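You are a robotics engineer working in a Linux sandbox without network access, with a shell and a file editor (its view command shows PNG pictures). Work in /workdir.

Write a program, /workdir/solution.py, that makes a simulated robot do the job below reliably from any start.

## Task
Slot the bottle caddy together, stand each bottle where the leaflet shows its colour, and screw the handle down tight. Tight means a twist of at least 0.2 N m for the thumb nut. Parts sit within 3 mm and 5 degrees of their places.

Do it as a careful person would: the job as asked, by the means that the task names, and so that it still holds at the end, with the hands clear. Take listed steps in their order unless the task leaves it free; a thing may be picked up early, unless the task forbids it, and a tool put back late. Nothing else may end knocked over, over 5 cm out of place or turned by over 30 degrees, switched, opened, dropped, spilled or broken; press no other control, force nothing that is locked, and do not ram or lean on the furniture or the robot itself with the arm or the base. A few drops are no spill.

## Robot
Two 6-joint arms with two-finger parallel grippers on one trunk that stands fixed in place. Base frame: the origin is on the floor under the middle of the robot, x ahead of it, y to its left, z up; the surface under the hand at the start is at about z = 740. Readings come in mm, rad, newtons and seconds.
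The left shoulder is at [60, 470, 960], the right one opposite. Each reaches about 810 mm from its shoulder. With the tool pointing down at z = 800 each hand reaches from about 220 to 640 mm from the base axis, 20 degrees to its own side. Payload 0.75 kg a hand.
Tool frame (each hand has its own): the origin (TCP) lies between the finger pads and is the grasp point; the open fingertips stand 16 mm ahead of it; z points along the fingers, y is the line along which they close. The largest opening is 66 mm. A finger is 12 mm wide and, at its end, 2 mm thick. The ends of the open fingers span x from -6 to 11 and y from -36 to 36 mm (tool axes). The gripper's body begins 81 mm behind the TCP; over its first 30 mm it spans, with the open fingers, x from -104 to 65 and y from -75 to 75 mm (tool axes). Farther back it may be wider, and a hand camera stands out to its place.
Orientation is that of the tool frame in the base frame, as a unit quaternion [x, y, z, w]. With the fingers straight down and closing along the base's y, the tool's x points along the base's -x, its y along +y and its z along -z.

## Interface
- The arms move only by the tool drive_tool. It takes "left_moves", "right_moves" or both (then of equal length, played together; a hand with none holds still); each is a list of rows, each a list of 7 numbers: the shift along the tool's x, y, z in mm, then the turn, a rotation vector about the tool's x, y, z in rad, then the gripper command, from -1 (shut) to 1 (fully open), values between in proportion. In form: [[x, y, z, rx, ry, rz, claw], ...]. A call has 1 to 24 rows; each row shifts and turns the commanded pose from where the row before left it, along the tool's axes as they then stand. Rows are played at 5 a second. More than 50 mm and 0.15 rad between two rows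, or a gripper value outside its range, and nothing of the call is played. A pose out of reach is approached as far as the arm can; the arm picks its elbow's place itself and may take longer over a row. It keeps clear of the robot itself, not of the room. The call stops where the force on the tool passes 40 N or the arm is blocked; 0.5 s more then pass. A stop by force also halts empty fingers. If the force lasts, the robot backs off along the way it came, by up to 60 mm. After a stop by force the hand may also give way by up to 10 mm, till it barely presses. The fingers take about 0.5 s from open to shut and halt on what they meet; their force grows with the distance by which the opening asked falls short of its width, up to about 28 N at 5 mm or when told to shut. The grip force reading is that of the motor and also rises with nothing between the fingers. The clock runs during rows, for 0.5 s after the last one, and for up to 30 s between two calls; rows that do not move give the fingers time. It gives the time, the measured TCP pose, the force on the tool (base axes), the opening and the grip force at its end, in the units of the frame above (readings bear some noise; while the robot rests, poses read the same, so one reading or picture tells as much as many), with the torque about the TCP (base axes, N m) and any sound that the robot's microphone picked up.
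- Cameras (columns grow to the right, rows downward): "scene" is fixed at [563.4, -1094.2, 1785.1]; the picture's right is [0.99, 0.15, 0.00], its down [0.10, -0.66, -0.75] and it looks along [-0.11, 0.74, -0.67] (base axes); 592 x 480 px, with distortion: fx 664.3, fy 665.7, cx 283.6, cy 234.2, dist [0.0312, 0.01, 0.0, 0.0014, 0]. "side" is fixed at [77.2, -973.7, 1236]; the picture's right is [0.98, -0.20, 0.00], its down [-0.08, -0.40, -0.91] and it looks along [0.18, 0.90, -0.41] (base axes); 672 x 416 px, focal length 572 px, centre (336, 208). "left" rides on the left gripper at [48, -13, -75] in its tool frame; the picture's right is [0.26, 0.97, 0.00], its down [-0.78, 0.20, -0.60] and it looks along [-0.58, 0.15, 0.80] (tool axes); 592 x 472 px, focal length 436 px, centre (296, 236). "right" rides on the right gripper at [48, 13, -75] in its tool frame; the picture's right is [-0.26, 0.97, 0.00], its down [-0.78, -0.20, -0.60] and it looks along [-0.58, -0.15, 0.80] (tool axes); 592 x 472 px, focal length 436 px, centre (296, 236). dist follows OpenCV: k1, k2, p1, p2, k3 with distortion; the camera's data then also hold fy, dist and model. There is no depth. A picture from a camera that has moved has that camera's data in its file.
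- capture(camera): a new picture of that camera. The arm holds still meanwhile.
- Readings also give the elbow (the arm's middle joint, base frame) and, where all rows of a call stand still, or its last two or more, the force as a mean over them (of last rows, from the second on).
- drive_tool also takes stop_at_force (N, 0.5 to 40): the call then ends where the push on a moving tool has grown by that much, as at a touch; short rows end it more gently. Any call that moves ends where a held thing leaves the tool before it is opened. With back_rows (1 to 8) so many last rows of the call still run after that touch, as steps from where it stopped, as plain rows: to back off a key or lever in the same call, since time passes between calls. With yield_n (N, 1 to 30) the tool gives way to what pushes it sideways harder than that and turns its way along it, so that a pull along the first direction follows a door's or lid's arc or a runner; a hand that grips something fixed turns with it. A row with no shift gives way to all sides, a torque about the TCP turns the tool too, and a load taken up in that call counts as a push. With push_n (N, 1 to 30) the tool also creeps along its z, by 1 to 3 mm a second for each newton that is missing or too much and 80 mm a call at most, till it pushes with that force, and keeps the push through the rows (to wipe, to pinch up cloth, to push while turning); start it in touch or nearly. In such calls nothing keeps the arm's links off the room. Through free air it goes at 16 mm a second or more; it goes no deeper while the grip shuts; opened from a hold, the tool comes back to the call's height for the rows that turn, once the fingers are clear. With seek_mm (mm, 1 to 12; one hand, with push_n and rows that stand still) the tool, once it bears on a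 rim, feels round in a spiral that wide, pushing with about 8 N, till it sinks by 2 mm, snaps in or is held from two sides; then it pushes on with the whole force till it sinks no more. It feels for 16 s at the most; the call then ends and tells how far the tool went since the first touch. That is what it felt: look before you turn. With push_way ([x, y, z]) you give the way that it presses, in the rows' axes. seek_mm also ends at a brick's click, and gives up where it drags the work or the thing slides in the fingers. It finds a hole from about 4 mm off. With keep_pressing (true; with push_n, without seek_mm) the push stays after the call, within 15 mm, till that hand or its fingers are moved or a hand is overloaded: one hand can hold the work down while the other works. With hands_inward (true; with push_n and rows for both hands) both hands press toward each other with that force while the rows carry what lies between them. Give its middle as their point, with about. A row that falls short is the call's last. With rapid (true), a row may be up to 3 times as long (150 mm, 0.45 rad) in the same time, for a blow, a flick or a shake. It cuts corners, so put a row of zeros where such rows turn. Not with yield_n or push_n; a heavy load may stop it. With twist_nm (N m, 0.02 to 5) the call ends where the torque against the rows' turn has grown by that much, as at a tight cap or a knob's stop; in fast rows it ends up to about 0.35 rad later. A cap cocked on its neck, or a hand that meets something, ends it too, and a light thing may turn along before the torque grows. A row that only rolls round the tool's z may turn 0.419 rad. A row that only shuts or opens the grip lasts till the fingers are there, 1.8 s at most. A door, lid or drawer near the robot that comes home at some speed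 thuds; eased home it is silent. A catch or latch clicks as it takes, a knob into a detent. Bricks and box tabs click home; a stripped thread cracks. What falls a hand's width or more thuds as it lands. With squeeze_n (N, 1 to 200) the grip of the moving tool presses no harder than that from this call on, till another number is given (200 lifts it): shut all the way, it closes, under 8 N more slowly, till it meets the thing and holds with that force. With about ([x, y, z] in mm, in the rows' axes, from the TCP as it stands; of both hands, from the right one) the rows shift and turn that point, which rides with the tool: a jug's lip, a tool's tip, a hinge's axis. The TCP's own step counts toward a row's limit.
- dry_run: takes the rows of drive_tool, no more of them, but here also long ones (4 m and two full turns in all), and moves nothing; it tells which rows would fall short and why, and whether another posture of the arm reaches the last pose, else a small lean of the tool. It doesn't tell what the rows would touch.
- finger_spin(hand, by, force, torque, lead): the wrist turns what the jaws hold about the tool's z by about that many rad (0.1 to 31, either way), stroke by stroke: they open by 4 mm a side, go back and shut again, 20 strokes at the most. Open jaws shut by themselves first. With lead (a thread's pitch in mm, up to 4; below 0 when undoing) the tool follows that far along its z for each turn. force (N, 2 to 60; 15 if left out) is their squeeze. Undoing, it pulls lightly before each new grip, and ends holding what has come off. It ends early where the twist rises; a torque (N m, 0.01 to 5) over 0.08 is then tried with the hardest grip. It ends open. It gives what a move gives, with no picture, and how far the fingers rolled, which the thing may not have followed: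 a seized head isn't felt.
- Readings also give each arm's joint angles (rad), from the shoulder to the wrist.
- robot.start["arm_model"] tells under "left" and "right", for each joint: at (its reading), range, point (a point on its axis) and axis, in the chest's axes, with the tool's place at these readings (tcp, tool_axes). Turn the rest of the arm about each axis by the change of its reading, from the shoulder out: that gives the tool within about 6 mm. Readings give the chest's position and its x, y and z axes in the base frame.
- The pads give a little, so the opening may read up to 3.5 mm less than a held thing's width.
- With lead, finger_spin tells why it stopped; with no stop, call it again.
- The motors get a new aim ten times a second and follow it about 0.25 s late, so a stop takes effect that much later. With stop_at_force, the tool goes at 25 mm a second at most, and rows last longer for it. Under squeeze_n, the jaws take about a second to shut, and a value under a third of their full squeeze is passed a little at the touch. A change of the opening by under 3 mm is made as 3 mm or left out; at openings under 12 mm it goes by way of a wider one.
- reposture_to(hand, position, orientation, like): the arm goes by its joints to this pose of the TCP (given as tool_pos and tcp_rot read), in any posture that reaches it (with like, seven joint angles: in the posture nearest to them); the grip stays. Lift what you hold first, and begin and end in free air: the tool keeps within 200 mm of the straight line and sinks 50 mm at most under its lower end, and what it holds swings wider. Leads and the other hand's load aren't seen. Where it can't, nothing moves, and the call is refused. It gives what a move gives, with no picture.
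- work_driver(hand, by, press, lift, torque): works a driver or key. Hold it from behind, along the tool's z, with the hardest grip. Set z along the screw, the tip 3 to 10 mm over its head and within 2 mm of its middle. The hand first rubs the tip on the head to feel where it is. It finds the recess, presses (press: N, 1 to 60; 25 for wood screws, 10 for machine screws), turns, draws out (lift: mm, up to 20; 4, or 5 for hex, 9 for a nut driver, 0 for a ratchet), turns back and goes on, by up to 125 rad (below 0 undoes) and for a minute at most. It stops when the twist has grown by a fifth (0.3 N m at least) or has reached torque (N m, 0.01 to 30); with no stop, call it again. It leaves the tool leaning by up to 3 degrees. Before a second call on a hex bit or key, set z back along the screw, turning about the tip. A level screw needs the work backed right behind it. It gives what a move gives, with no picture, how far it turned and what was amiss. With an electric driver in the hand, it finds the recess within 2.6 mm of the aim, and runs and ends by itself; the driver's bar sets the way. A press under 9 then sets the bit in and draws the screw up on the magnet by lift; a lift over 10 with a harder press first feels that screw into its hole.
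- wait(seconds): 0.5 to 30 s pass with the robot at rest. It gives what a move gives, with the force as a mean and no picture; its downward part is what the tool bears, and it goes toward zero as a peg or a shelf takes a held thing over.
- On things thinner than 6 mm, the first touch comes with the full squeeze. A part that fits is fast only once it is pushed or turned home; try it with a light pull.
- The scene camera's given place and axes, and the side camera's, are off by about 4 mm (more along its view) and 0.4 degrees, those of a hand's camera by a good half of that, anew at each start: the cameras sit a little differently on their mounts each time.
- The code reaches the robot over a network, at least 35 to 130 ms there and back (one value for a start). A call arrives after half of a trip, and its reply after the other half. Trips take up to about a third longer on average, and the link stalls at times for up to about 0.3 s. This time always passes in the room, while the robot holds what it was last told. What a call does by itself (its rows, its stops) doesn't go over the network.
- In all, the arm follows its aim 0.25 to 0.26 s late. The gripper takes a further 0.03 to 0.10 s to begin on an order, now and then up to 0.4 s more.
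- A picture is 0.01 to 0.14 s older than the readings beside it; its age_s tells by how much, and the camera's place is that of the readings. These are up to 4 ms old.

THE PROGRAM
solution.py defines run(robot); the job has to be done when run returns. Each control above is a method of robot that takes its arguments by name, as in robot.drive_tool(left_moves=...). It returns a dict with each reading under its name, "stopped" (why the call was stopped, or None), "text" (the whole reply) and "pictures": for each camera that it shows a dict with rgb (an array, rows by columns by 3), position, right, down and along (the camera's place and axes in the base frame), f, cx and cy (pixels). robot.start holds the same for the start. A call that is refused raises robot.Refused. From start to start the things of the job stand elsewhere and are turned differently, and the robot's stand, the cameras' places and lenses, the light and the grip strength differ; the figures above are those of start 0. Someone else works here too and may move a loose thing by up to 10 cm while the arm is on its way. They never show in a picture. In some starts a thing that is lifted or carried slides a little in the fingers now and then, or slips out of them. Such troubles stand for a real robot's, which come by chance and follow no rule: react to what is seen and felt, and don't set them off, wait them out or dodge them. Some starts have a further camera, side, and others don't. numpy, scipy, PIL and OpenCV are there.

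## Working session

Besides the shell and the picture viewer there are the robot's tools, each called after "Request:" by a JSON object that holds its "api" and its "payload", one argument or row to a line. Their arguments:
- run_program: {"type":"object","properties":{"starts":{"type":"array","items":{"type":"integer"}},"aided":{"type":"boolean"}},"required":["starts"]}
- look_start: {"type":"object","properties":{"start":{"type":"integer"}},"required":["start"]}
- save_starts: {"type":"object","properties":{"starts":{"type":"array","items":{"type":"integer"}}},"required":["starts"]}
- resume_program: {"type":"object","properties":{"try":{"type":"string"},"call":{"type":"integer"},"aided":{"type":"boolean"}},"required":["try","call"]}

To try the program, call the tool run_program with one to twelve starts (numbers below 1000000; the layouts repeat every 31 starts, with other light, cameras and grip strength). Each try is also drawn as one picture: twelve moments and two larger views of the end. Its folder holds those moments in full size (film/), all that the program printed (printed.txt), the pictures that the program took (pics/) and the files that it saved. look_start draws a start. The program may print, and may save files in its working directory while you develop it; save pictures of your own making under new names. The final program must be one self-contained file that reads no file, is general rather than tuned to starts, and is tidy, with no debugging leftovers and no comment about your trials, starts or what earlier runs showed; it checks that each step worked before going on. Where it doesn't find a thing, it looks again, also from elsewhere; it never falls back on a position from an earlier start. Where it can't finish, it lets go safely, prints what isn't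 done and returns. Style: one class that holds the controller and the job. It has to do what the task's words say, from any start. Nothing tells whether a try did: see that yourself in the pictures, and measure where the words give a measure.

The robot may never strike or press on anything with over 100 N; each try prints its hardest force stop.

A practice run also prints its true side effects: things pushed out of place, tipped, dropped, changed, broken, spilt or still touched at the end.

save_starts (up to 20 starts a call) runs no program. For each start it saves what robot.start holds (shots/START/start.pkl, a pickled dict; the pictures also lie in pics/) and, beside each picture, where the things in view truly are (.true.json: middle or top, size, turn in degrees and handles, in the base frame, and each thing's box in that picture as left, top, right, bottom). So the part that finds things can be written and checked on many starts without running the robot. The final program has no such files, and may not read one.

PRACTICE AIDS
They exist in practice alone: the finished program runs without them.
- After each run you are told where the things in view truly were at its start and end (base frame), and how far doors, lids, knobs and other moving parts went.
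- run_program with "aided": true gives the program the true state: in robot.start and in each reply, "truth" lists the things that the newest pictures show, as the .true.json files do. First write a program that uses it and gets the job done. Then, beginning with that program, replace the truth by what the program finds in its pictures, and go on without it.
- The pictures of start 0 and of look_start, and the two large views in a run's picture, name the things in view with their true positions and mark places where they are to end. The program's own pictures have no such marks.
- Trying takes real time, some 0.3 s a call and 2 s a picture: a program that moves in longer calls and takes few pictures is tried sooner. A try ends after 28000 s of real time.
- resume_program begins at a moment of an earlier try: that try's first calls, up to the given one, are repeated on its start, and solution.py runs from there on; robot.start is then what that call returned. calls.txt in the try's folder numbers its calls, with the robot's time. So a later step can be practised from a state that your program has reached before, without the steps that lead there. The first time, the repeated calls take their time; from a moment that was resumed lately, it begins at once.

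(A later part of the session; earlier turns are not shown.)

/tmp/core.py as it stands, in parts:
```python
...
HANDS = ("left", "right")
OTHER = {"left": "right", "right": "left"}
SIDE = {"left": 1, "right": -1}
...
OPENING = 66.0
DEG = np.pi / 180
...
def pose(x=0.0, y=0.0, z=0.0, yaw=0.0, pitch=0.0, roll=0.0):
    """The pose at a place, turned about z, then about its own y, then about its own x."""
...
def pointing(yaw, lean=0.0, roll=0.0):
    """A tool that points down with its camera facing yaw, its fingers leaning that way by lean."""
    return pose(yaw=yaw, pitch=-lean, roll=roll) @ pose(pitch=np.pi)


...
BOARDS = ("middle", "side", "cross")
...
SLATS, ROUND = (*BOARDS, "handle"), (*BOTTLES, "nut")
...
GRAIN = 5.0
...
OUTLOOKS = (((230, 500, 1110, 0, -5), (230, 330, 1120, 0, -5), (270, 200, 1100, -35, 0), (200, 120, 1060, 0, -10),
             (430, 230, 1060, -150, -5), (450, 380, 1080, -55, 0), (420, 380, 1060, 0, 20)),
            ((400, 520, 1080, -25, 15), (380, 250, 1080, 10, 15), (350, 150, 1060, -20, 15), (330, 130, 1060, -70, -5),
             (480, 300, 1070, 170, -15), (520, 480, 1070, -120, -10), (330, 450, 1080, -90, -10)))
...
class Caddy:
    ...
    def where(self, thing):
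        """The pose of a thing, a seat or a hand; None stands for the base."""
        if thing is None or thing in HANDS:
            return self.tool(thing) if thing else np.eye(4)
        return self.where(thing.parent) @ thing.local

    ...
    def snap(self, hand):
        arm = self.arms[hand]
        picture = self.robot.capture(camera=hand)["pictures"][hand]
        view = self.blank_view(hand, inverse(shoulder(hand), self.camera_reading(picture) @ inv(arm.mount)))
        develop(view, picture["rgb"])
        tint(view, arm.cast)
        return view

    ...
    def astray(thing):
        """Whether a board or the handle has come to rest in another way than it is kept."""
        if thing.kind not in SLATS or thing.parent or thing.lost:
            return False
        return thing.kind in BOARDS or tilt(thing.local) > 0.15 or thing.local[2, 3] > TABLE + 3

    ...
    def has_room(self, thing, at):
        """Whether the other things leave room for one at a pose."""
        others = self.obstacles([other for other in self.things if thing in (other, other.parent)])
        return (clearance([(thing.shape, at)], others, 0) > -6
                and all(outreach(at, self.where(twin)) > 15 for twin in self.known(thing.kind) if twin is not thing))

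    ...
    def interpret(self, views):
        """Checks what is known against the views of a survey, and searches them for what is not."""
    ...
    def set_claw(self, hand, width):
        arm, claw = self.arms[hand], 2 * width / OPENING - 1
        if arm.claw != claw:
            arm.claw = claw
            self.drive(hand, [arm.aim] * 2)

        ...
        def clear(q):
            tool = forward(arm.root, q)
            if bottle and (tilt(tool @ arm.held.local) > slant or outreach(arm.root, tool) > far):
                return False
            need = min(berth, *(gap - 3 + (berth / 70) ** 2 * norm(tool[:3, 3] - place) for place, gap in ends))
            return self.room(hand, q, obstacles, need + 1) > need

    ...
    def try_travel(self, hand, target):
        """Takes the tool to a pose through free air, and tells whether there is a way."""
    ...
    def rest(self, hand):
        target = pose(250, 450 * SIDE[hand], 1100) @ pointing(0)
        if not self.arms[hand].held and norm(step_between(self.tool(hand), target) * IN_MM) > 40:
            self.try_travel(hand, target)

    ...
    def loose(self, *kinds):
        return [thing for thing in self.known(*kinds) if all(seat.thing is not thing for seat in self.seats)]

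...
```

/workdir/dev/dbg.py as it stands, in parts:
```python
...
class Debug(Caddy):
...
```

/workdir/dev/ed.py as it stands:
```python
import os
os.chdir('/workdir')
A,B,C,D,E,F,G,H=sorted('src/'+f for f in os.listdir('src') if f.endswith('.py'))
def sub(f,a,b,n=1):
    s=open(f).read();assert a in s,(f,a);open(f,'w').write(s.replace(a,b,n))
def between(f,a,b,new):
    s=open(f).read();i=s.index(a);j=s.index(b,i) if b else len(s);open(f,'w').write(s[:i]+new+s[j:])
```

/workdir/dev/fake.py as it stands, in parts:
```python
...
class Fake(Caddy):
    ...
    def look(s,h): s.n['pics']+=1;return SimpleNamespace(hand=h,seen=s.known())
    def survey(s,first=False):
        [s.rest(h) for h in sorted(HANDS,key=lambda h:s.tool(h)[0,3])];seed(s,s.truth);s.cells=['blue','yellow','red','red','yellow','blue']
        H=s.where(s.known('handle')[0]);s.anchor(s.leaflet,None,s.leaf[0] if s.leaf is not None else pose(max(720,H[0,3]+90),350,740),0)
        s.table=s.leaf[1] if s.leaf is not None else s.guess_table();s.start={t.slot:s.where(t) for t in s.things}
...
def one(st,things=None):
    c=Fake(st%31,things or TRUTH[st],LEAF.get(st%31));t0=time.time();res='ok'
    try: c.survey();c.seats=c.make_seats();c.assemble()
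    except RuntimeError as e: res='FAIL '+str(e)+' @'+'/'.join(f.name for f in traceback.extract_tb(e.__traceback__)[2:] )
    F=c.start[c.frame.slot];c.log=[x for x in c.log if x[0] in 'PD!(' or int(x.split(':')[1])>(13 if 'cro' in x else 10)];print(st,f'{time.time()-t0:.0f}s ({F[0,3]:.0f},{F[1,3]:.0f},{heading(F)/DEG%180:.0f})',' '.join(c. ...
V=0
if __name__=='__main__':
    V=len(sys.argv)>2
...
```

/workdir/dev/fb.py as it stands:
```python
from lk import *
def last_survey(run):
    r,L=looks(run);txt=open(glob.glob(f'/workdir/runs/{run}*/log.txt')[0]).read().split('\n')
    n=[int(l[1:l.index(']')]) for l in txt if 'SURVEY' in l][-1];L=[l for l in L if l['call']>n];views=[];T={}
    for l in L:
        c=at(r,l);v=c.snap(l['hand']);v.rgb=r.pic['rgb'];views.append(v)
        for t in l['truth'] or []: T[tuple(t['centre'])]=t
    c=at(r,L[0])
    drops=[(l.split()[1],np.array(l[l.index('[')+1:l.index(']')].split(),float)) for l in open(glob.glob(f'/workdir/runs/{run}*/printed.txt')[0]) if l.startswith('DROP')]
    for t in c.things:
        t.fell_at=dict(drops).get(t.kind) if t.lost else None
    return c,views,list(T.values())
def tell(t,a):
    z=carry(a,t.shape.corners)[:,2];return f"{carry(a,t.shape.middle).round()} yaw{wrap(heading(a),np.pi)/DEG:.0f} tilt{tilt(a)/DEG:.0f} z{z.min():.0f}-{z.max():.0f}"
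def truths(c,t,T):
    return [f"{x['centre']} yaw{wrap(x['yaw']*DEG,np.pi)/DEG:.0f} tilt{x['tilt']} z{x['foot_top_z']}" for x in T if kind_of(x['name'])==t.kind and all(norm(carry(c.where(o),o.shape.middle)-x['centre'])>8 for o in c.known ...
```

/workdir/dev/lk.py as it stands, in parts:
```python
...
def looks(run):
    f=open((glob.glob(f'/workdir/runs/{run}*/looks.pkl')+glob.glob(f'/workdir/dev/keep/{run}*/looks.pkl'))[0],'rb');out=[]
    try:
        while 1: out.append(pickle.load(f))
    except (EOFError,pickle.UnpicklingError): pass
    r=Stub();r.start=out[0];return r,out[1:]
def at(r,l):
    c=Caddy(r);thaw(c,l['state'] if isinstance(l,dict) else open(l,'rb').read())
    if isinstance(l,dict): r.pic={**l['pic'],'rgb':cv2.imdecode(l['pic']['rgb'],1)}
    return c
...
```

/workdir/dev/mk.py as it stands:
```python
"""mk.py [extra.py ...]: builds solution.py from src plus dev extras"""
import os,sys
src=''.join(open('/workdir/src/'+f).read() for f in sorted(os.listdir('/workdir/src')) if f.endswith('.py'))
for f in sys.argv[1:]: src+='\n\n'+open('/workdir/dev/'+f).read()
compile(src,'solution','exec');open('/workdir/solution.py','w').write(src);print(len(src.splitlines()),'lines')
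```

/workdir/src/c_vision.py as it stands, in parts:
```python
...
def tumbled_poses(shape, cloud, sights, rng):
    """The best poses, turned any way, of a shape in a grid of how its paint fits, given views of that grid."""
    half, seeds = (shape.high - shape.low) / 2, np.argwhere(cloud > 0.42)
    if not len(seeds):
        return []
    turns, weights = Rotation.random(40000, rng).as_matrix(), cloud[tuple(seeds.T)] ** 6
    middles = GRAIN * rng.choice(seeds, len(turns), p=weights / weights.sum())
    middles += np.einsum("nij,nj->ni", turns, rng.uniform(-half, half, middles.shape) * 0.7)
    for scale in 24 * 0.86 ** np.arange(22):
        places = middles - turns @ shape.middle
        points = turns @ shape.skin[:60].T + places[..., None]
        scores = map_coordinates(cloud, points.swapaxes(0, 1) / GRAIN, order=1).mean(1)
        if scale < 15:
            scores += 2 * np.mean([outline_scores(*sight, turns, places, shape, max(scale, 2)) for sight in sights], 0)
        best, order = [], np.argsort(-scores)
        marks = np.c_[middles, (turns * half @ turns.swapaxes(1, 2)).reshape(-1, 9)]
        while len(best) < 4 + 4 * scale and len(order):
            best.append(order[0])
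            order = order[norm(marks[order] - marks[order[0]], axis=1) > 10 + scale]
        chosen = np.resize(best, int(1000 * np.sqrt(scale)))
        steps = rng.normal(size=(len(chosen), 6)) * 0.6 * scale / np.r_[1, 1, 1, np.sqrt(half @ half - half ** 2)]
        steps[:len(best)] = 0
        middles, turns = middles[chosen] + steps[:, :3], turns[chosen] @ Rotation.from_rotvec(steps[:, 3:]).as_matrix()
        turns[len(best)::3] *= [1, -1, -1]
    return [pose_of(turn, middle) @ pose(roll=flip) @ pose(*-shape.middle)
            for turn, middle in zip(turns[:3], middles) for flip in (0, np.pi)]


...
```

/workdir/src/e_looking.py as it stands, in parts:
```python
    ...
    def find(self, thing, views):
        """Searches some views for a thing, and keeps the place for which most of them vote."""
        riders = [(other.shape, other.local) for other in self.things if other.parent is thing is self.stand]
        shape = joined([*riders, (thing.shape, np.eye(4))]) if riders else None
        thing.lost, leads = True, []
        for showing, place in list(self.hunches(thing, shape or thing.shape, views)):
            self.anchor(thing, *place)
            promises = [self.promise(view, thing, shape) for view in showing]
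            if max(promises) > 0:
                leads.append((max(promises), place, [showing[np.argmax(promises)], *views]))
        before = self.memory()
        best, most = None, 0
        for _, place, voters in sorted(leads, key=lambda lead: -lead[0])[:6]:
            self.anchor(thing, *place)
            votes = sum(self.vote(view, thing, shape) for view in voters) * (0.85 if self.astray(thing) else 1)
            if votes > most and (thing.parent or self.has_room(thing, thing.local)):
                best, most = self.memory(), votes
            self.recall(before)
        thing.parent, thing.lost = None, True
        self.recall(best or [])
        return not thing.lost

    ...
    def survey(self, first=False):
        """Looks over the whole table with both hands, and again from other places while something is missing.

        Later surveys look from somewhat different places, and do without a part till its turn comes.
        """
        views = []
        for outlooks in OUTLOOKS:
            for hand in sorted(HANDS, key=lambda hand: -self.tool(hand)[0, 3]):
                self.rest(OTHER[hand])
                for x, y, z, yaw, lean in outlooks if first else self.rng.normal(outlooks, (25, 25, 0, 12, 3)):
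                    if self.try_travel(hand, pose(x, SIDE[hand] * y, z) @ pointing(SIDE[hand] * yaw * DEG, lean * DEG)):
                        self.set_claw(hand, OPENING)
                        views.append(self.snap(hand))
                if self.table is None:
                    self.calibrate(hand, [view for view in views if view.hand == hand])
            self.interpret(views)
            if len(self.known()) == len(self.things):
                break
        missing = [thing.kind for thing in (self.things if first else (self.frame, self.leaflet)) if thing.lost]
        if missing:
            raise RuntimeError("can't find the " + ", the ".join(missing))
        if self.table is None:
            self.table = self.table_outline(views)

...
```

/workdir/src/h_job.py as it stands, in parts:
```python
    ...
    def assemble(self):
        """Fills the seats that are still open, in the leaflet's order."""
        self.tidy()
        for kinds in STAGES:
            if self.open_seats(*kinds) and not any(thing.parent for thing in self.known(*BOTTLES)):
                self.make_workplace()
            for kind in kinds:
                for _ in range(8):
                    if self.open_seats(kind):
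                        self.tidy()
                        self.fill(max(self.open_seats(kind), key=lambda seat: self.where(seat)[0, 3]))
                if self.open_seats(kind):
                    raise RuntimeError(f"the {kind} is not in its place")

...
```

View /workdir/view/a.png

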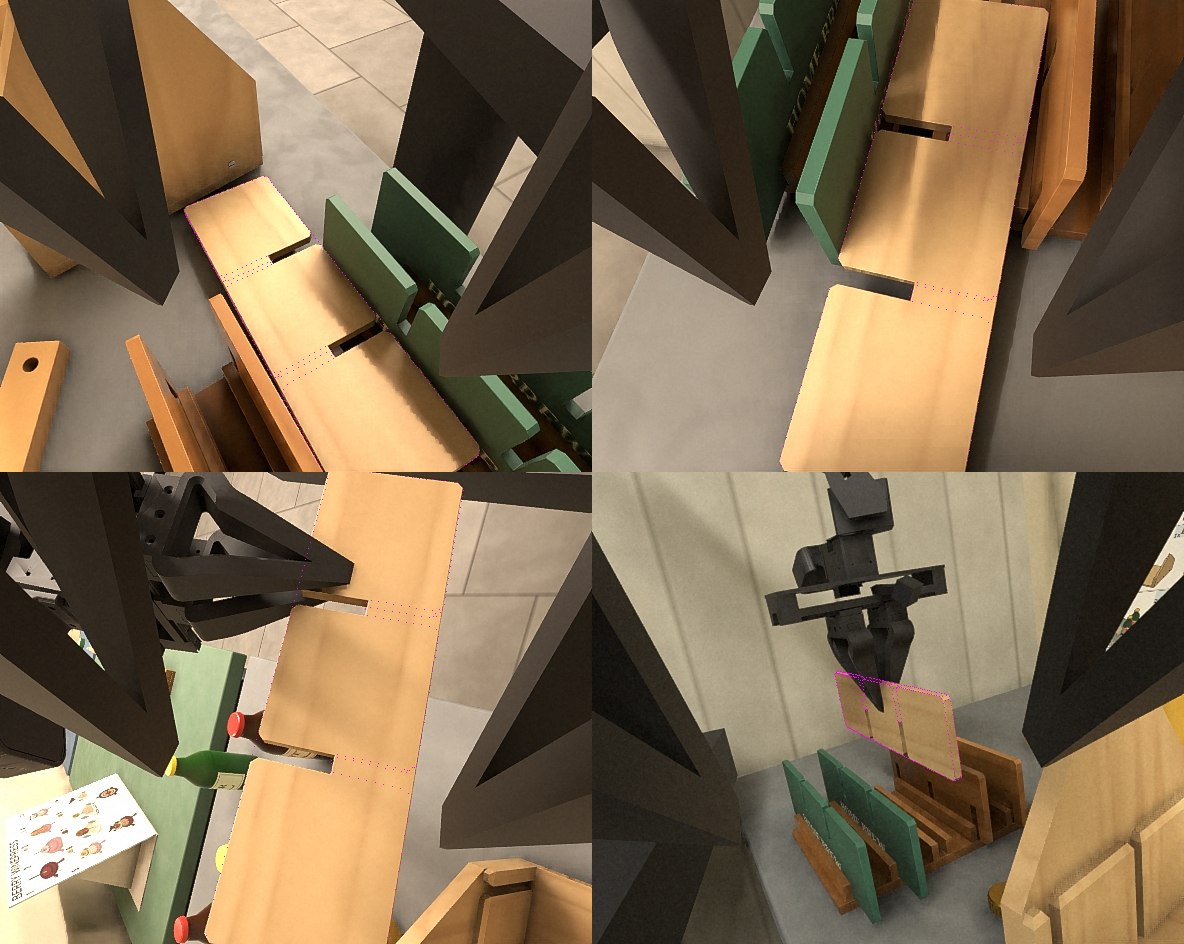

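```bash
cd /workdir; sed -n '/^# -* the controller/,$p;/^OUTLOOKS/,+6p' src/d_filter.py | head -20; sed -n '/^def resting/,$p' src/d_filter.py; cat dev/dbg.py | cut -c1-260 | head -70
```

```text
# ---------------------------------------------------------------- the controller

# Where the left hand looks from (x, y, z, heading and lean in degrees), in rounds; the right one mirrors it.
OUTLOOKS = (((230, 500, 1110, 0, -5), (230, 330, 1120, 0, -5), (270, 200, 1100, -35, 0), (200, 120, 1060, 0, -10),
OUTLOOKS = (((230, 500, 1110, 0, -5), (230, 330, 1120, 0, -5), (270, 200, 1100, -35, 0), (200, 120, 1060, 0, -10),
             (430, 230, 1060, -150, -5), (450, 380, 1080, -55, 0), (420, 380, 1060, 0, 20)),
             (430, 230, 1060, -150, -5), (450, 380, 1080, -55, 0), (420, 380, 1060, 0, 20)),
            ((400, 520, 1080, -25, 15), (380, 250, 1080, 10, 15), (350, 150, 1060, -20, 15), (330, 130, 1060, -70, -5),
            ((400, 520, 1080, -25, 15), (380, 250, 1080, 10, 15), (350, 150, 1060, -20, 15), (330, 130, 1060, -70, -5),
             (480, 300, 1070, 170, -15), (520, 480, 1070, -120, -10), (330, 450, 1080, -90, -10)))
             (480, 300, 1070, 170, -15), (520, 480, 1070, -120, -10), (330, 450, 1080, -90, -10)))


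# The spreads of an arm's errors: joint offsets, joint drift, the camera's place on the hand, the shoulder's place.
# The spreads of an arm's errors: joint offsets, joint drift, the camera's place on the hand, the shoulder's place.
ARM_SPREAD = np.array([[0.02, 0.02, 0.025, 0.045, 0.04, 0.045], [0.0014, 0.0016, 0.002, 0.002, 0.0022, 0.002],
ARM_SPREAD = np.array([[0.02, 0.02, 0.025, 0.045, 0.04, 0.045], [0.0014, 0.0016, 0.002, 0.002, 0.0022, 0.002],
                       [2.0, 2.0, 3.5, 0.005, 0.005, 0.005], [3.5, 3.5, 2.5, 0.004, 0.005, 0]])
IN_MM = np.array([1, 1, 1, 100, 100, 100])
SLOTTED = np.diag(np.square([1.5, 0.6, 0.8, 0.012, 0.006, 0.005]))
def resting(kind, shift, turn, at=np.eye(4)):
    """The covariance of a thing that rests on a level surface, upright or turned as in a pose."""
    gain = adjoint(pose_of(at[:3, :3].T, 0)) * [shift, shift, 0.3, 0.002, 0.002, turn * (kind not in ROUND or lies(at))]
    return gain @ gain.T


def glass_noise(eye, points):
    """The covariance by which a bottle's vague outline may mislead: in distance, and in tilt unless its foot shows."""
    cap = pose(z=HANDLING["cider"].pinch)
    swing = 0.01 if (points[:, 2] < 10).sum() > 8 else 0.15
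    gain = np.c_[swing * adjoint(cap)[:, 3:5], np.r_[0.007 * (eye - cap[:3, 3]), 0, 0, 0]]
    return gain @ gain.T


class Caddy:
    """Holds the estimate of the scene, the arm control and the job."""

    def __init__(self, robot):
        self.robot, self.reading = robot, robot.start
        self.rng = np.random.default_rng(1)
        self.covariance = np.diag(np.tile(ARM_SPREAD.ravel(), 2) ** 2)
        self.arms, self.things = {}, []
        for index, hand in enumerate(HANDS):
            q = self.joints(hand)
            mount = inv(forward(shoulder(hand), q)) @ self.camera_reading(robot.start["pictures"][hand])
            self.arms[hand] = SimpleNamespace(
                slot=ARM_SPREAD.size * index, offset=np.zeros(6), drift=np.zeros(6), drift_at=q, eye=mount,
                root=shoulder(hand), mount=mount, cast=np.zeros(2, np.float32), aim=None, synced=False, came_from=q,
                goal=q, lag=np.zeros(6), stick=np.zeros(6), way=np.zeros(6), claw=1.0, held=None, reach=600,
                how=None, way_out=None)
        self.frame, self.stand, self.leaflet = (self.add(kind) for kind in ("frame", "stand", "leaflet"))
        for kind, local in zip(("side", "side", "middle", "cross", "cross"), STAND_SLOTS):
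            self.anchor(self.add(kind), self.stand, local, SLOTTED)
        for kind in ("handle", *BOTTLES, *BOTTLES, "nut", "nut"):
            self.add(kind)
        self.cells = self.table = self.site = self.venture = None
        self.seats, self.snags, self.stand_moved = [], [], False

    # ------------------------------------------------------------ readings and the filter

    def joints(self, hand):
        """The arm's joint angles as read, from both the joints' and the tool's reading."""
        tool = pose_of(Rotation.from_quat(self.reading[f"{hand}_tcp_rot"]).as_matrix(),
                       self.reading[f"{hand}_tool_pos"])
        q = np.delete(self.reading[f"{hand}_joint angles"], 2) * JOINT_SIGNS[hand]
        weights = np.array([1, 1, 1, 200, 200, 200])
        gain = weights[:, None] * (inv(adjoint(tool)) @ joint_twists(shoulder(hand), q))
        return q + np.linalg.solve(gain.T @ gain + 300 ** 2 * np.eye(6),
                                   gain.T @ (weights * step_between(forward(shoulder(hand), q), tool)))

    def width(self, hand):
        return self.reading[f"{hand}_width"]

    @staticmethod
    def camera_reading(picture):
        axes = np.array([picture["right"], picture["down"], picture["along"]]).T
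        return pose_of(Rotation.from_matrix(axes).as_matrix(), picture["position"])

    def kinship(self, hand, q):
        return np.exp(-norm((q - self.arms[hand].drift_at) * [1, 1, 1, 0.7, 0.7, 0.3]) / 0.8)

    def error(self, hand, q):
        """True less read joint angles: a lasting offset, and a drift that holds only near the last look."""
        arm = self.arms[hand]
        return arm.offset + arm.drift * self.kinship(hand, q)

    def true_joints(self, hand, q=None):
        q = self.joints(hand) if q is None else q
        return q + self.error(hand, q)

    def tool(self, hand, q=None):
        return forward(self.arms[hand].root, self.true_joints(hand, q))

    def parts(self, hand):
        return arm_parts(hand, self.arms[hand].root, self.true_joints(hand), self.width(hand))

    def where(self, thing):
        """The pose of a thing, a seat or a hand; None stands for the base."""
        if thing is None or thing in HANDS:
            return self.tool(thing) if thing else np.eye(4)
        return self.where(thing.parent) @ thing.local

    def known(self, *kinds):
        """The things, of these kinds or of all, whose places are known."""
        return [thing for thing in self.things if (thing.kind in kinds or not kinds)
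                and not thing.lost and not getattr(thing.parent, "lost", False)]

    def sway(self, thing, q=None):
        """How the state's errors move a thing, or a hand at the reading q: a twist for each."""
        if thing in HANDS:
            arm, gain = self.arms[thing], np.zeros((6, len(self.covariance)))
            gain[:, arm.slot:arm.slot + 12] = np.tile(joint_twists(arm.root, self.true_joints(thing, q)), 2)
            gain[:, arm.slot + 18:arm.slot + 24] = adjoint(arm.root)
            return gain
        gain = np.zeros((6, len(self.covariance))) if thing.parent is None else self.sway(thing.parent)
        gain[:, thing.slot:thing.slot + 6] = adjoint(self.where(thing))
        return gain

    def drift_to(self, hand, q):
        arm, keep = self.arms[hand], self.kinship(hand, q)
        part = slice(arm.slot + 6, arm.slot + 12)
        self.covariance[part] *= keep
        self.covariance[:, part] *= keep
        self.covariance[part, part] += np.diag((1 - keep ** 2) * ARM_SPREAD[1] ** 2)
        arm.drift, arm.drift_at = arm.drift * keep, q

    def add(self, kind):
        thing = SimpleNamespace(slot=len(self.covariance), kind=kind, shape=shape_of(kind), parent=None, local=None,
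                                lost=True, misses=0, home=None, fell_at=None)
        self.covariance = np.pad(self.covariance, (0, 6))
        self.things.append(thing)
        return thing

    def anchor(self, thing, parent, local, spread):
        """Sets what a thing rests on or is held by, its pose there, and how unsure that is."""
        thing.parent, thing.local, thing.lost, thing.misses = parent, local, False, 0
        part = slice(thing.slot, thing.slot + 6)
        self.covariance[part] = self.covariance[:, part] = 0
        self.loosen(thing, spread)

    def loosen(self, thing, spread):
        part = slice(thing.slot, thing.slot + 6)
        self.covariance[part, part] += spread

    def memory(self):
        """All that is estimated now, to be recalled after trying out a supposition."""
        states = [(each, dict(vars(each))) for each in (*self.arms.values(), *self.things)]
        return [(self, {"covariance": self.covariance.copy()}), *states]

    def recall(self, memory):
        for each, state in memory:
            vars(each).update(state)
        self.covariance = self.covariance.copy()

    def absorb(self, result):
        """Updates the filter with a match; a long step counts for less, as it is only nearly linear."""
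        soften = inv(np.eye(6) + result.information @ result.noise * max(1, norm(result.step * IN_MM) / 2.5) ** 3)
        information, evidence = soften @ result.information, soften @ result.evidence
        reach = self.covariance @ result.gain.T
        kalman = reach @ inv(np.eye(6) + information @ result.gain @ reach)
        change = kalman @ evidence
        self.covariance -= kalman @ information @ reach.T
        self.covariance = (self.covariance + self.covariance.T) / 2
        for arm in self.arms.values():
            offset, drift, eye, root = change[arm.slot:arm.slot + ARM_SPREAD.size].reshape(-1, 6)
            arm.offset, arm.drift = arm.offset + offset, arm.drift + drift
            arm.eye, arm.root = arm.eye @ step_pose(eye), arm.root @ step_pose(root)
        for thing in self.things:
            if thing.local is not None:
                thing.local = thing.local @ step_pose(change[thing.slot:thing.slot + 6])
import pickle, io, time, zlib, base64, traceback
np.set_printoptions(precision=1, suppress=True, linewidth=200, legacy='1.25')
KINDS = ("frame", "stand", "leaflet", *BOARDS, *BOTTLES, "handle", "nut")
class Pk(pickle.Pickler):
    def persistent_id(s, o):
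        if isinstance(o, SimpleNamespace) and hasattr(o, 'planes'): return [k for k in KINDS if shape_of(k) is o][0]
class Un(pickle.Unpickler):
    def persistent_load(s, k): return shape_of(k)
def freeze(c):
    b = io.BytesIO(); d = {k: v for k, v in vars(c).items() if k in ('rng', 'covariance', 'arms', 'things', 'frame', 'stand', 'leaflet', 'cells', 'table', 'site', 'seats', 'snags', 'venture', 'stand_moved')}
    d['reading'] = {k: v for k, v in c.reading.items() if k not in ('pictures', 'arm_model', 'truth')}
    Pk(b).dump(d); return zlib.compress(b.getvalue())
def thaw(c, b): vars(c).update(Un(io.BytesIO(zlib.decompress(b))).load())
class Spy:
    def __init__(s, robot):
        s.robot, s.start, s.Refused, s.n, s.out, s.pic, s.truth = robot, robot.start, robot.Refused, 0, open('log.txt', 'w'), None, None
    def say(s, *a): print(f'[{s.n}]', *a, file=s.out, flush=True)
    def __getattr__(s, name):
        def call(**k):
            r = getattr(s.robot, name)(**k); s.n += 1
            if name == 'capture': s.pic = r['pictures'][k['camera']]; s.truth = r.get('truth')
            else:
                h = k.get('hand') or ('left' if 'left_moves' in k else 'right')
                extra = [l for l in r['text'].split('\n') if not l.startswith(('left_', 'right_', 't:', 'chest', 'left joints', 'right joints', 'stops so', 'stopped in'))]
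                s.say('   ', name[:6], h[0], len(k.get(h + '_moves', [])), {a: b for a, b in k.items() if a not in ('left_moves', 'right_moves', 'hand', 'position', 'orientation', 'like')} or '',
                      f"t{r['t']:.0f}", np.array(r[h + '_tool_pos']), 'F', np.array(r[h + '_contact_force']), 'Mz', r[h + '_moment'][2], 'g', r[h + '_grip_force'], 'w', r[h + '_width'], 'STOP ' + str(r['stopped']) if r['stopped'] else '', ' | '.join(extra)[:40
            return r
        return call
class Debug(Caddy):
    def __init__(s, robot):
        robot = Spy(robot)
        if RESUME: now = robot.start; robot.start = pickle.loads(base64.b64decode(RESUME[0])); robot.n = RESUME[2]
        Caddy.__init__(s, robot)
        if RESUME: thaw(s, base64.b64decode(RESUME[1])); s.reading = {**s.reading, **now}
        s.say = s.robot.say; s.looks = open('looks.pkl', 'wb'); s.count = 0; s.notes = []
        pickle.dump({k: v for k, v in robot.start.items() if k != 'pictures'} | {'pictures': {h: {**p, 'rgb': p['rgb'][:, :, :0]} for h, p in robot.start['pictures'].items() if h in HANDS}}, s.looks)
    def drive(s, hand, aims, *p, **k):
        q0 = s.joints(hand); ok = Caddy.drive(s, hand, aims, *p, **k); a = s.arms[hand]
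        with open('moves.pkl', 'ab') as f: pickle.dump(dict(call=s.robot.n, hand=hand, q0=q0, q=s.joints(hand), cmd=np.array([inverse(shoulder(hand), x) for x in aims]), goal=a.goal, way=a.way, lag=a.lag, held=a.held and a.held.kind, ok=ok, F=s.reading[hand + 
        return ok
    pushing = 'claw'
    def follow(s, hand, path, push=None, **k):
        s.pushing = push; r = Caddy.follow(s, hand, path, push, **k); s.pushing = 'claw'; return r
    def snap(s, hand):
        state = freeze(s); v = Caddy.snap(s, hand); p = s.robot.pic
        pickle.dump(dict(hand=hand, call=s.robot.n, state=state, truth=s.robot.truth, pic={**p, 'rgb': cv2.imencode('.png', p['rgb'])[1]}), s.looks); s.looks.flush()
        v.number = s.count; s.count += 1; return v
    def look(s, hand):
        before = {t.slot: s.where(t) for t in s.known()}; s.notes = []; v = Caddy.look(s, hand); held = [a.held for a in s.arms.values() if a.held]
        s.say(f'  look#{v.number} {hand[0]}', ' '.join(s.notes), '| moved', [f"{t.kind[:3]}{step_between(before[t.slot], s.where(t)) * IN_MM}" for t in s.known() if t.slot in before and (t in held or norm(step_between(before[t.slot], s.where(t)) * IN_MM) > 2.5
    def compare(s, v, t, *a, **k):
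        r = Caddy.compare(s, v, t, *a, **k)
        if r and (s.last is None or r.fit > s.last.fit): s.last = r
        return r
    last = None
    def study(s, v, t):
        s.last = None; ok = Caddy.study(s, v, t)
        if s.last and (s.last.count > 40 or ok): s.notes.append(f"{'' if ok else '!'}{t.kind[:3]}{100 * s.last.fit:.0f}/{100 * s.last.colour:.0f}")
        return ok
    def misfit(s, t, at):
        r = Caddy.misfit(s, t, at); s.say('  misfit', t.kind, f'h{at[2, 3] - 740:.0f}', np.array(r), f'tilt {tilt(s.where(t)) / DEG:.1f}'); return r
def traced(name):
    def method(s, *a, **k):
        def show(x):
            if hasattr(x, 'grip'): return f"{x.thing.kind}{x.thing.slot} {x.hand} lean{np.degrees(np.arcsin(np.clip(norm(x.grip[:2, 2]), 0, 1))):.0f} cost{x.cost:.0f} at{s.where(x.thing)[:2, 3]}"
            if hasattr(x, 'kind'): return f"{x.kind}{s.where(x)[:3, 3] if x.local is not None else ''}"
            return x if isinstance(x, str) else ''
        s.say(name.upper(), *map(show, a))
        if name in ('recover', 'fill', 'park', 'drag', 'screw', 'deliver', 'make_workplace', 'centre', 'retrieve', 'hand_over'): open(f'state_{s.robot.n}_{name}.bin', 'wb').write(freeze(s))
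        try: r = getattr(Caddy, name)(s, *a, **k)
```

```bash
cd /workdir/dev; cat > fc.py <<'E'
from fb import *
def cases(run):
    r,L=looks(run);txt=open(glob.glob(f'/workdir/runs/{run}*/log.txt')[0]).read().split('\n');num=lambda l:int(l[1:l.index(']')]);s0=None;drop=False
    for l in txt:
        if 'DROP' in l: drop=True
        if 'SURVEY' in l: s0=num(l)
        if drop and 'FIND' in l and any(k in l for k in SLATS):
            drop=False;yield r,[x for x in L if s0<x['call']<=num(l)]
def load(r,L):
    views=[];T={}
    for l in L:
        c=at(r,l);v=c.snap(l['hand']);v.rgb=r.pic['rgb'];views.append(v)
        for t in l['truth'] or []: T[tuple(t['centre'])]=t
    return c,views,list(T.values())
def trial(r,L,verbose=True):
    c,views,T=load(r,L);t=[t for t in c.things if t.lost and t.kind in SLATS][0];print(t.kind,L[0]['call'],len(views),'truth',truths(c,t,T))
    got=[];v0=c.vote;r0=c.recall
    def vote(v,th,sh): x=v0(v,th,sh);got.append(x);return x
    def recall(m):
        if got and verbose: print('    ',f'{sum(got):5.1f}',tell(t,c.where(t)),'up',c.where(t)[:3,2].round(1),''.join('.' if g==0 else '-' if g<0 else str(min(9,int((g+.4)*5))) for g in got),'P' if t.parent else c.has_room(t,t.local))
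        got.clear();r0(m)
    c.vote,c.recall=vote,recall;t0=time.time();c.interpret(views);print('  ->',not t.lost and tell(t,c.where(t)),f'{time.time()-t0:.0f}s');return c,views,t
if __name__=='__main__':
    for run in sys.argv[1:]:
        for r,L in cases(run): trial(r,L)
E
./py fc.py 045_start208 045_start205 045_start215
```

```text
middle 67 14 truth ['[363.0, 343.0, 764.0] yaw-78 tilt90 z[751.0, 777.0]']
      -0.4 [356. 279. 836.] yaw56 tilt66 z747-925 up [-0.4  0.8  0.4] 8.--7-......... True
      -0.2 [357. 279. 834.] yaw49 tilt110 z744-925 up [ 0.4 -0.9 -0.3] 8.--8-......... True
       0.9 [359. 267. 835.] yaw20 tilt85 z744-926 up [-0.2  1.   0.1] 7.-57-......... True
      -0.9 [359. 277. 833.] yaw7 tilt91 z743-922 up [-0.2  1.  -0. ] 7.--7-......... True
       0.8 [360. 266. 833.] yaw21 tilt95 z742-924 up [ 0.2 -1.  -0.1] 7.-57-......... True
      -0.9 [359. 278. 832.] yaw7 tilt89 z743-922 up [ 0.2 -1.   0. ] 7.--7-......... True
  -> [359. 267. 835.] yaw19 tilt85 z744-925 14s
middle 62 14 truth ['[387.0, 320.0, 793.0] yaw87 tilt0 z[762.0, 824.0]']
      -0.2 [443.  75. 831.] yaw-4 tilt86 z748-915 up [ 0.  -1.   0.1] 8..-8-....-.... True
      -0.3 [440.  99. 833.] yaw-0 tilt88 z751-916 up [ 0. -1.  0.] 8..-8-....-.... True
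      -0.2 [443.  75. 832.] yaw-4 tilt94 z748-915 up [-0.   1.  -0.1] 8..-8-....-.... True
      -0.3 [440.  99. 833.] yaw0 tilt92 z751-915 up [-0.  1. -0.] 8..-8-....-.... True
      -1.0 [443.  82. 831.] yaw14 tilt95 z748-915 up [ 0.1 -1.  -0.1] 7..-7-....-.... True
      -1.0 [443.  82. 831.] yaw14 tilt85 z748-915 up [-0.1  1.   0.1] 7..-7-....-.... True
  -> False 15s
middle 61 14 truth ['[372.0, 313.0, 793.0] yaw-80 tilt0 z[762.0, 824.0]']
       6.7 [371. 312. 795.] yaw-80 tilt179 z764-827 up [-0.  0. -1.] 8765567........ True
       6.0 [371. 312. 800.] yaw-80 tilt174 z768-831 up [ 0.1  0.  -1. ] 8865445........ True
       7.6 [372. 312. 794.] yaw-80 tilt1 z762-825 up [0. 0. 1.] 8866777........ True
       6.9 [371. 312. 795.] yaw-80 tilt179 z764-827 up [-0.  0. -1.] 8765567........ True
       7.5 [372. 312. 793.] yaw-80 tilt1 z762-824 up [0. 0. 1.] 8776777........ True
       7.4 [372. 312. 793.] yaw-80 tilt1 z762-824 up [0. 0. 1.] 8676777........ True
  -> [372. 312. 793.] yaw-80 tilt1 z762-825 16s
side 163 14 truth ['[369.0, 308.0, 765.0] yaw-80 tilt90 z[762.0, 768.0]']
       5.5 [369. 307. 765.] yaw-80 tilt90 z762-769 up [1.  0.2 0. ] 7.7768......... True
       5.5 [368. 307. 766.] yaw-79 tilt90 z762-770 up [1.  0.2 0. ] 7.7768......... True
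       5.2 [367. 306. 768.] yaw-79 tilt90 z762-774 up [ 1.   0.2 -0. ] 7.7767......... True
       2.4 [365. 306. 774.] yaw-79 tilt88 z767-782 up [-1.  -0.2  0. ] 6.666-......... True
       4.0 [368. 307. 769.] yaw-79 tilt89 z765-774 up [-1.  -0.2  0. ] 6.6665......... True
       2.3 [363. 305. 779.] yaw-78 tilt87 z768-790 up [-1.  -0.2  0.1] 6.655-......... True
  -> [368. 307. 765.] yaw-80 tilt90 z762-769 15s
side 218 14 truth ['[335.0, 425.0, 775.0] yaw-90 tilt130 z[740.0, 811.0]', '[361.0, 306.0, 772.0] yaw-80 tilt45 z[748.0, 796.0]']
       1.1 [301. 458. 842.] yaw58 tilt105 z739-944 up [ 0.4 -0.9 -0.3] 7-7............ True
      -1.0 [304. 460. 844.] yaw57 tilt74 z741-947 up [-0.3  0.9  0.3] 6--............ True
      -1.6 [304. 460. 837.] yaw58 tilt101 z735-939 up [ 0.5 -0.8 -0.2] --4............ True
       0.6 [302. 457. 852.] yaw55 tilt76 z752-951 up [-0.5  0.8  0.2] 4-7............ True
      -1.0 [309. 464. 838.] yaw58 tilt82 z738-937 up [-0.6  0.8  0.1] 6--............ True
  -> [301. 458. 842.] yaw58 tilt105 z739-944 16s
```

```bash
cd /workdir/dev; cat > /tmp/e.py <<'E'
from ed import *
sub(C,'''        scores = map_coordinates(cloud, points.swapaxes(0, 1) / GRAIN, order=1).mean(1)
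''','''        scores = map_coordinates(cloud, points.swapaxes(0, 1) / GRAIN, order=1).mean(1) - 0.3 * turns[:, 2, 0] ** 4
''')
sub(C,'''    """The best poses, turned any way, of a shape in a grid of how its paint fits, given views of that grid."""''','''    """The best poses of a shape, unlikely to stand on end, in a grid of how its paint fits, given views of that."""''')
sub(E,'''            votes = sum(self.vote(view, thing, shape) for view in voters) * (0.85 if self.astray(thing) else 1)
''','''            votes = sum(self.vote(view, thing, shape) for view in voters)
            votes = 0.9 * votes - 1.5 if self.astray(thing) else votes
''')
between(E,'    def survey(','                if self.table is None:','''    def outlooks(self, hand, places, scatter):
        """Tool poses for a round of a survey, with some from all sides where a missing thing was last held."""
        places = self.rng.normal(places, scatter * np.array([25, 25, 0, 12, 3])) * [1, SIDE[hand], 1, SIDE[hand], 1]
        tools = [pose(x, y, z) @ pointing(yaw * DEG, lean * DEG) for x, y, z, yaw, lean in places]
        for thing in self.things:
            if thing.lost and thing.fell_at is not None:
                tools += [pose(*thing.fell_at[:2], 1010, yaw * DEG) @ pose(-110) @ pointing(0, -12 * DEG)
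                          for yaw in self.rng.normal(range(0, 360, 60), 10)]
        return tools

    def survey(self, first=False):
        """Looks over the whole table with both hands, and again from other places while something is missing.

        Later surveys look from somewhat different places, and do without a part till its turn comes.
        """
        views = []
        for places in OUTLOOKS:
            for hand in sorted(HANDS, key=lambda hand: -self.tool(hand)[0, 3]):
                self.rest(OTHER[hand])
                for tool in self.outlooks(hand, places, not first):
                    if self.try_travel(hand, tool):
                        self.set_claw(hand, OPENING)
                        views.append(self.snap(hand))
''')
sub(H,'''            for kind in kinds:
                for _ in range(8):''','''            for kind in sorted(kinds, key=lambda kind: kind in BOARDS and all(map(self.astray, self.loose(kind)))):
                for _ in range(8):''')
sub(H,'''"""Fills the seats that are still open, in the leaflet's order."""''','''"""Fills the open seats in the leaflet's order, except that a board that can't be got at waits for others."""''')
E
./py /tmp/e.py; cd ..;  python dev/mk.py dbg.py m_drop.py; cd dev; ./py fc.py 045_start208 045_start205 045_start215 | grep -v "^    "
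```

```text
2610 lines
middle 67 14 truth ['[363.0, 343.0, 764.0] yaw-78 tilt90 z[751.0, 777.0]']
  -> [362. 349. 766.] yaw-76 tilt91 z750-781 13s
middle 62 14 truth ['[387.0, 320.0, 793.0] yaw87 tilt0 z[762.0, 824.0]']
  -> [570. 263. 782.] yaw87 tilt149 z746-819 16s
middle 61 14 truth ['[372.0, 313.0, 793.0] yaw-80 tilt0 z[762.0, 824.0]']
  -> [372. 312. 793.] yaw-80 tilt1 z762-825 17s
side 163 14 truth ['[369.0, 308.0, 765.0] yaw-80 tilt90 z[762.0, 768.0]']
  -> [368. 307. 765.] yaw-80 tilt90 z762-769 15s
side 218 14 truth ['[335.0, 425.0, 775.0] yaw-90 tilt130 z[740.0, 811.0]', '[361.0, 306.0, 772.0] yaw-80 tilt45 z[748.0, 796.0]']
  -> [336. 425. 774.] yaw-89 tilt129 z739-809 17s
```

```bash
cd /workdir; cat >> dev/m_drop.py <<'E'
TROUBLES = []
def attempt(c, step, *a):
    try: step(*a)
    except (RuntimeError, c.robot.Refused) as e:
        if 'slipped' not in str(e): print('Trouble:', e); TROUBLES.append(e)
        if len(TROUBLES) >= 3:
            for seat in c.seats: seat.kind = 'none'
        return False
    return True
Debug.attempt = attempt
E
python dev/mk.py dbg.py m_drop.py
```

```text
2620 lines
```

Request:
{"api": "run_program", "payload": {
  "starts": [208,205,200,201],
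  "aided": true
}}

```text
start 208: the program ran to its end; ended at 1674 s after 861 calls; force stops 0; side effects: none; picture: runs/046_start208/film.png
truly, at the start (base frame, mm): caddy frame middle [471.0, 131.0, 834.0], turned 112.0 degrees; side board middle [273.0, 401.0, 779.0], turned -76.0 degrees; side board middle [310.0, 410.0, 779.0], turned -76.0 degrees; middle board middle [346.0, 420.0, 779.0], turned -76.0 degrees; cross board middle [383.0, 429.0, 779.0], turned -76.0 degrees; cross board middle [420.0, 438.0, 779.0], turned -76.0 degrees; bitter stubby bottle middle [478.0, -274.0, 812.0], turned 163.0 degrees; bitter stubby bottle middle [729.0, -220.0, 812.0], turned -30.0 degrees; cider stubby bottle middle [615.0, -402.0, 812.0], turned 114.0 degrees; cider stubby bottle middle [599.0, -195.0, 812.0], turned 71.0 degrees; ginger stubby bottle middle [502.0, -57.0, 812.0], turned 145.0 degrees; ginger stubby bottle middle [604.0, -72.0, 812.0], turned 73.0 degrees; handle bar middle [534.0, 439.0, 747.0], turned 76.0 degrees; thumb nut middle [677.0, 320.0, 747.0], turned 98.0 degrees; board stand middle [346.0, 420.0, 751.0], turned -76.0 degrees; leaflet middle [790.0, 428.0, 873.0], turned -75.0 degrees
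truly, at the end (base frame, mm): caddy frame middle [471.0, 131.0, 834.0], turned 111.0 degrees; side board middle [407.0, 105.0, 783.0], turned -68.0 degrees; side board middle [534.0, 155.0, 783.0], turned 111.0 degrees; middle board middle [471.0, 130.0, 783.0], turned 112.0 degrees; cross board middle [459.0, 161.0, 783.0], turned -159.0 degrees; cross board middle [484.0, 98.0, 783.0], turned -159.0 degrees; bitter stubby bottle middle [478.0, -274.0, 812.0], turned 163.0 degrees; bitter stubby bottle middle [729.0, -220.0, 812.0], turned -30.0 degrees; cider stubby bottle middle [615.0, -402.0, 812.0], turned 114.0 degrees; cider stubby bottle middle [599.0, -195.0, 812.0], turned 71.0 degrees; ginger stubby bottle middle [621.0, 391.0, 812.0], turned -170.0 degrees; ginger stubby bottle middle [604.0, -72.0, 812.0], turned 73.0 degrees; handle bar middle [470.0, 130.0, 913.0], turned -69.0 degrees; thumb nut middle [677.0, 320.0, 747.0], turned 98.0 degrees; board stand middle [351.0, 420.0, 751.0], turned -75.0 degrees
DROP middle 0.45 [391.2 359.7 966.5]
DROP side 0.33 [374.5 373.8 929.9]
DROP side 0.27 [309.9 349.6 868.2]
DROP cross 0.42 [470.4 322.  931.7]
DROP cross 0.68 [464.2 251.4 988. ]
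DROP handle 0.38 [529.3 396.4 899.2]
The caddy is assembled, filled and screwed tight.
bottles  twists []
calls 861 looks 376 cpu 353

start 205: the program ran to its end; ended at 2066 s after 1077 calls; force stops 0; side effects: none; picture: runs/046_start205/film.png
truly, at the start (base frame, mm): caddy frame middle [443.0, 38.0, 834.0], turned -92.0 degrees; side board middle [340.0, 308.0, 779.0], turned -93.0 degrees; side board middle [378.0, 305.0, 779.0], turned -93.0 degrees; middle board middle [416.0, 303.0, 779.0], turned -93.0 degrees; cross board middle [454.0, 301.0, 779.0], turned -93.0 degrees; cross board middle [492.0, 299.0, 779.0], turned -93.0 degrees; bitter stubby bottle middle [427.0, -288.0, 812.0], turned 116.0 degrees; bitter stubby bottle middle [526.0, -374.0, 812.0], turned -87.0 degrees; cider stubby bottle middle [443.0, -455.0, 812.0], turned -17.0 degrees; cider stubby bottle middle [405.0, -147.0, 812.0], turned -108.0 degrees; ginger stubby bottle middle [574.0, -184.0, 812.0], turned -48.0 degrees; ginger stubby bottle middle [287.0, -137.0, 812.0], turned 43.0 degrees; handle bar middle [597.0, 251.0, 747.0], turned 84.0 degrees; thumb nut middle [273.0, 292.0, 747.0], turned -62.0 degrees; thumb nut middle [289.0, 76.0, 747.0], turned -18.0 degrees; board stand middle [416.0, 303.0, 751.0], turned -93.0 degrees
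truly, at the end (base frame, mm): caddy frame middle [366.0, 85.0, 834.0], turned -16.0 degrees; side board middle [347.0, 19.0, 783.0], turned -16.0 degrees; side board middle [385.0, 150.0, 783.0], turned -16.0 degrees; middle board middle [366.0, 85.0, 783.0], turned -16.0 degrees; cross board middle [333.0, 94.0, 783.0], turned -106.0 degrees; cross board middle [399.0, 75.0, 783.0], turned -106.0 degrees; bitter stubby bottle middle [427.0, -288.0, 812.0], turned 116.0 degrees; bitter stubby bottle middle [526.0, -374.0, 812.0], turned -87.0 degrees; cider stubby bottle middle [443.0, -455.0, 812.0], turned -17.0 degrees; cider stubby bottle middle [301.0, -280.0, 812.0], turned -108.0 degrees; ginger stubby bottle middle [574.0, -184.0, 812.0], turned -48.0 degrees; ginger stubby bottle middle [287.0, -138.0, 812.0], turned 43.0 degrees; handle bar middle [366.0, 85.0, 913.0], turned 164.0 degrees; thumb nut middle [273.0, 292.0, 747.0], turned -62.0 degrees; thumb nut middle [282.0, 481.0, 747.0], turned 27.0 degrees; board stand middle [412.0, 303.0, 751.0], turned -94.0 degrees
DROP middle 0.23 [410.  304.9 897.7]
DROP side 0.18 [383.9 283.7 836.6]
DROP side 0.11 [345.1 287.7 837.1]
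DROP cross 0.27 [486.3 260.2 849.8]
DROP cross 0.29 [449.7 226.1 857.1]
DROP handle 0.25 [556.6 181.5 846.1]
The caddy is assembled, filled and screwed tight.
bottles  twists []
calls 1077 looks 443 cpu 462

start 200: the program ran to its end; ended at 2513 s after 1358 calls; force stops 0; side effects: none; picture: runs/046_start200/film.png
truly, at the start (base frame, mm): caddy frame middle [459.0, 141.0, 834.0], turned 4.0 degrees; side board middle [308.0, 347.0, 779.0], turned -94.0 degrees; side board middle [346.0, 345.0, 779.0], turned -94.0 degrees; middle board middle [384.0, 342.0, 779.0], turned -94.0 degrees; cross board middle [422.0, 340.0, 779.0], turned -94.0 degrees; cross board middle [460.0, 337.0, 779.0], turned -94.0 degrees; bitter stubby bottle middle [579.0, -349.0, 812.0], turned -8.0 degrees; bitter stubby bottle middle [591.0, -37.0, 812.0], turned 159.0 degrees; cider stubby bottle middle [425.0, -251.0, 812.0], turned 35.0 degrees; cider stubby bottle middle [357.0, -349.0, 812.0], turned -173.0 degrees; ginger stubby bottle middle [460.0, -63.0, 812.0], turned 38.0 degrees; ginger stubby bottle middle [692.0, -213.0, 812.0], turned -17.0 degrees; handle bar middle [610.0, 394.0, 747.0], turned 106.0 degrees; thumb nut middle [478.0, -146.0, 747.0], turned -6.0 degrees; thumb nut middle [333.0, -47.0, 747.0], turned 8.0 degrees; board stand middle [384.0, 342.0, 751.0], turned -94.0 degrees
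truly, at the end (base frame, mm): caddy frame middle [432.0, 122.0, 834.0], turned 17.0 degrees; side board middle [452.0, 57.0, 783.0], turned -163.0 degrees; side board middle [413.0, 187.0, 783.0], turned -163.0 degrees; middle board middle [432.0, 122.0, 783.0], turned -163.0 degrees; cross board middle [465.0, 131.0, 783.0], turned -73.0 degrees; cross board middle [522.0, 361.0, 743.0], turned -119.0 degrees; bitter stubby bottle middle [579.0, -349.0, 812.0], turned -8.0 degrees; bitter stubby bottle middle [591.0, -37.0, 812.0], turned 159.0 degrees; cider stubby bottle middle [425.0, -251.0, 812.0], turned 35.0 degrees; cider stubby bottle middle [357.0, -349.0, 812.0], turned -173.0 degrees; ginger stubby bottle middle [460.0, -63.0, 812.0], turned 38.0 degrees; ginger stubby bottle middle [692.0, -213.0, 812.0], turned -17.0 degrees; handle bar middle [610.0, 394.0, 747.0], turned 106.0 degrees; thumb nut middle [478.0, -146.0, 747.0], turned -6.0 degrees; thumb nut middle [333.0, -47.0, 747.0], turned 8.0 degrees; board stand middle [339.0, 350.0, 751.0], turned -90.0 degrees
DROP middle 0.65 [426.5 212.7 923.3]
DROP side 0.37 [354.8 274.1 953. ]
DROP side 0.50 [ 402.8  159.5 1002.7]
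DROP cross 0.23 [438.7 317.2 850.4]
DROP cross 0.67 [475.4 228.6 868.5]
Trouble: the cross does not go into its place
Trouble: the cross is not in its place
Trouble: the cross is not in its place
The caddy is assembled, filled and screwed tight.
bottles  twists []
calls 1358 looks 589 cpu 522

start 201: the program ran to its end; ended at 809 s after 366 calls; force stops 0; side effects: none; picture: runs/046_start201/film.png
truly, at the start (base frame, mm): caddy frame middle [601.0, 55.0, 834.0], turned -74.0 degrees; side board middle [427.0, 384.0, 779.0], turned -93.0 degrees; side board middle [465.0, 382.0, 779.0], turned -93.0 degrees; middle board middle [503.0, 380.0, 779.0], turned -93.0 degrees; cross board middle [541.0, 378.0, 779.0], turned -93.0 degrees; cross board middle [579.0, 377.0, 779.0], turned -93.0 degrees; bitter stubby bottle middle [370.0, -207.0, 812.0], turned 23.0 degrees; bitter stubby bottle middle [571.0, -439.0, 812.0], turned 86.0 degrees; cider stubby bottle middle [472.0, -326.0, 812.0], turned 44.0 degrees; cider stubby bottle middle [678.0, -153.0, 812.0], turned 150.0 degrees; ginger stubby bottle middle [526.0, -133.0, 812.0], turned 49.0 degrees; ginger stubby bottle middle [574.0, -310.0, 812.0], turned 11.0 degrees; handle bar middle [671.0, 330.0, 747.0], turned -88.0 degrees; thumb nut middle [448.0, -5.0, 747.0], turned -115.0 degrees; thumb nut middle [573.0, 239.0, 747.0], turned -15.0 degrees; board stand middle [503.0, 380.0, 751.0], turned -93.0 degrees
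truly, at the end (base frame, mm): caddy frame middle [456.0, 102.0, 834.0], turned -22.0 degrees; side board middle [451.0, 379.0, 777.0], turned -93.0 degrees; side board middle [466.0, 382.0, 779.0], turned -93.0 degrees; middle board middle [519.0, 347.0, 784.0], turned -93.0 degrees; cross board middle [542.0, 379.0, 779.0], turned -93.0 degrees; cross board middle [578.0, 377.0, 779.0], turned -93.0 degrees; bitter stubby bottle middle [370.0, -207.0, 812.0], turned 23.0 degrees; bitter stubby bottle middle [571.0, -439.0, 812.0], turned 86.0 degrees; cider stubby bottle middle [472.0, -326.0, 812.0], turned 44.0 degrees; cider stubby bottle middle [678.0, -153.0, 812.0], turned 150.0 degrees; ginger stubby bottle middle [526.0, -133.0, 812.0], turned 49.0 degrees; ginger stubby bottle middle [574.0, -310.0, 812.0], turned 11.0 degrees; handle bar middle [671.0, 330.0, 747.0], turned -88.0 degrees; thumb nut middle [377.0, 565.0, 747.0], turned -101.0 degrees; thumb nut middle [576.0, 547.0, 747.0], turned 0.0 degrees; board stand middle [502.0, 381.0, 751.0], turned -93.0 degrees
DROP middle 0.20 [508.2 335.3 847. ]
DROP side 0.11 [437.8 366.2 836.4]
Trouble: no hand can take the side to its place
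Trouble: no hand can take the side to its place
Trouble: no hand can take the side to its place
The caddy is assembled, filled and screwed tight.
bottles  twists []
calls 366 looks 146 cpu 218
```

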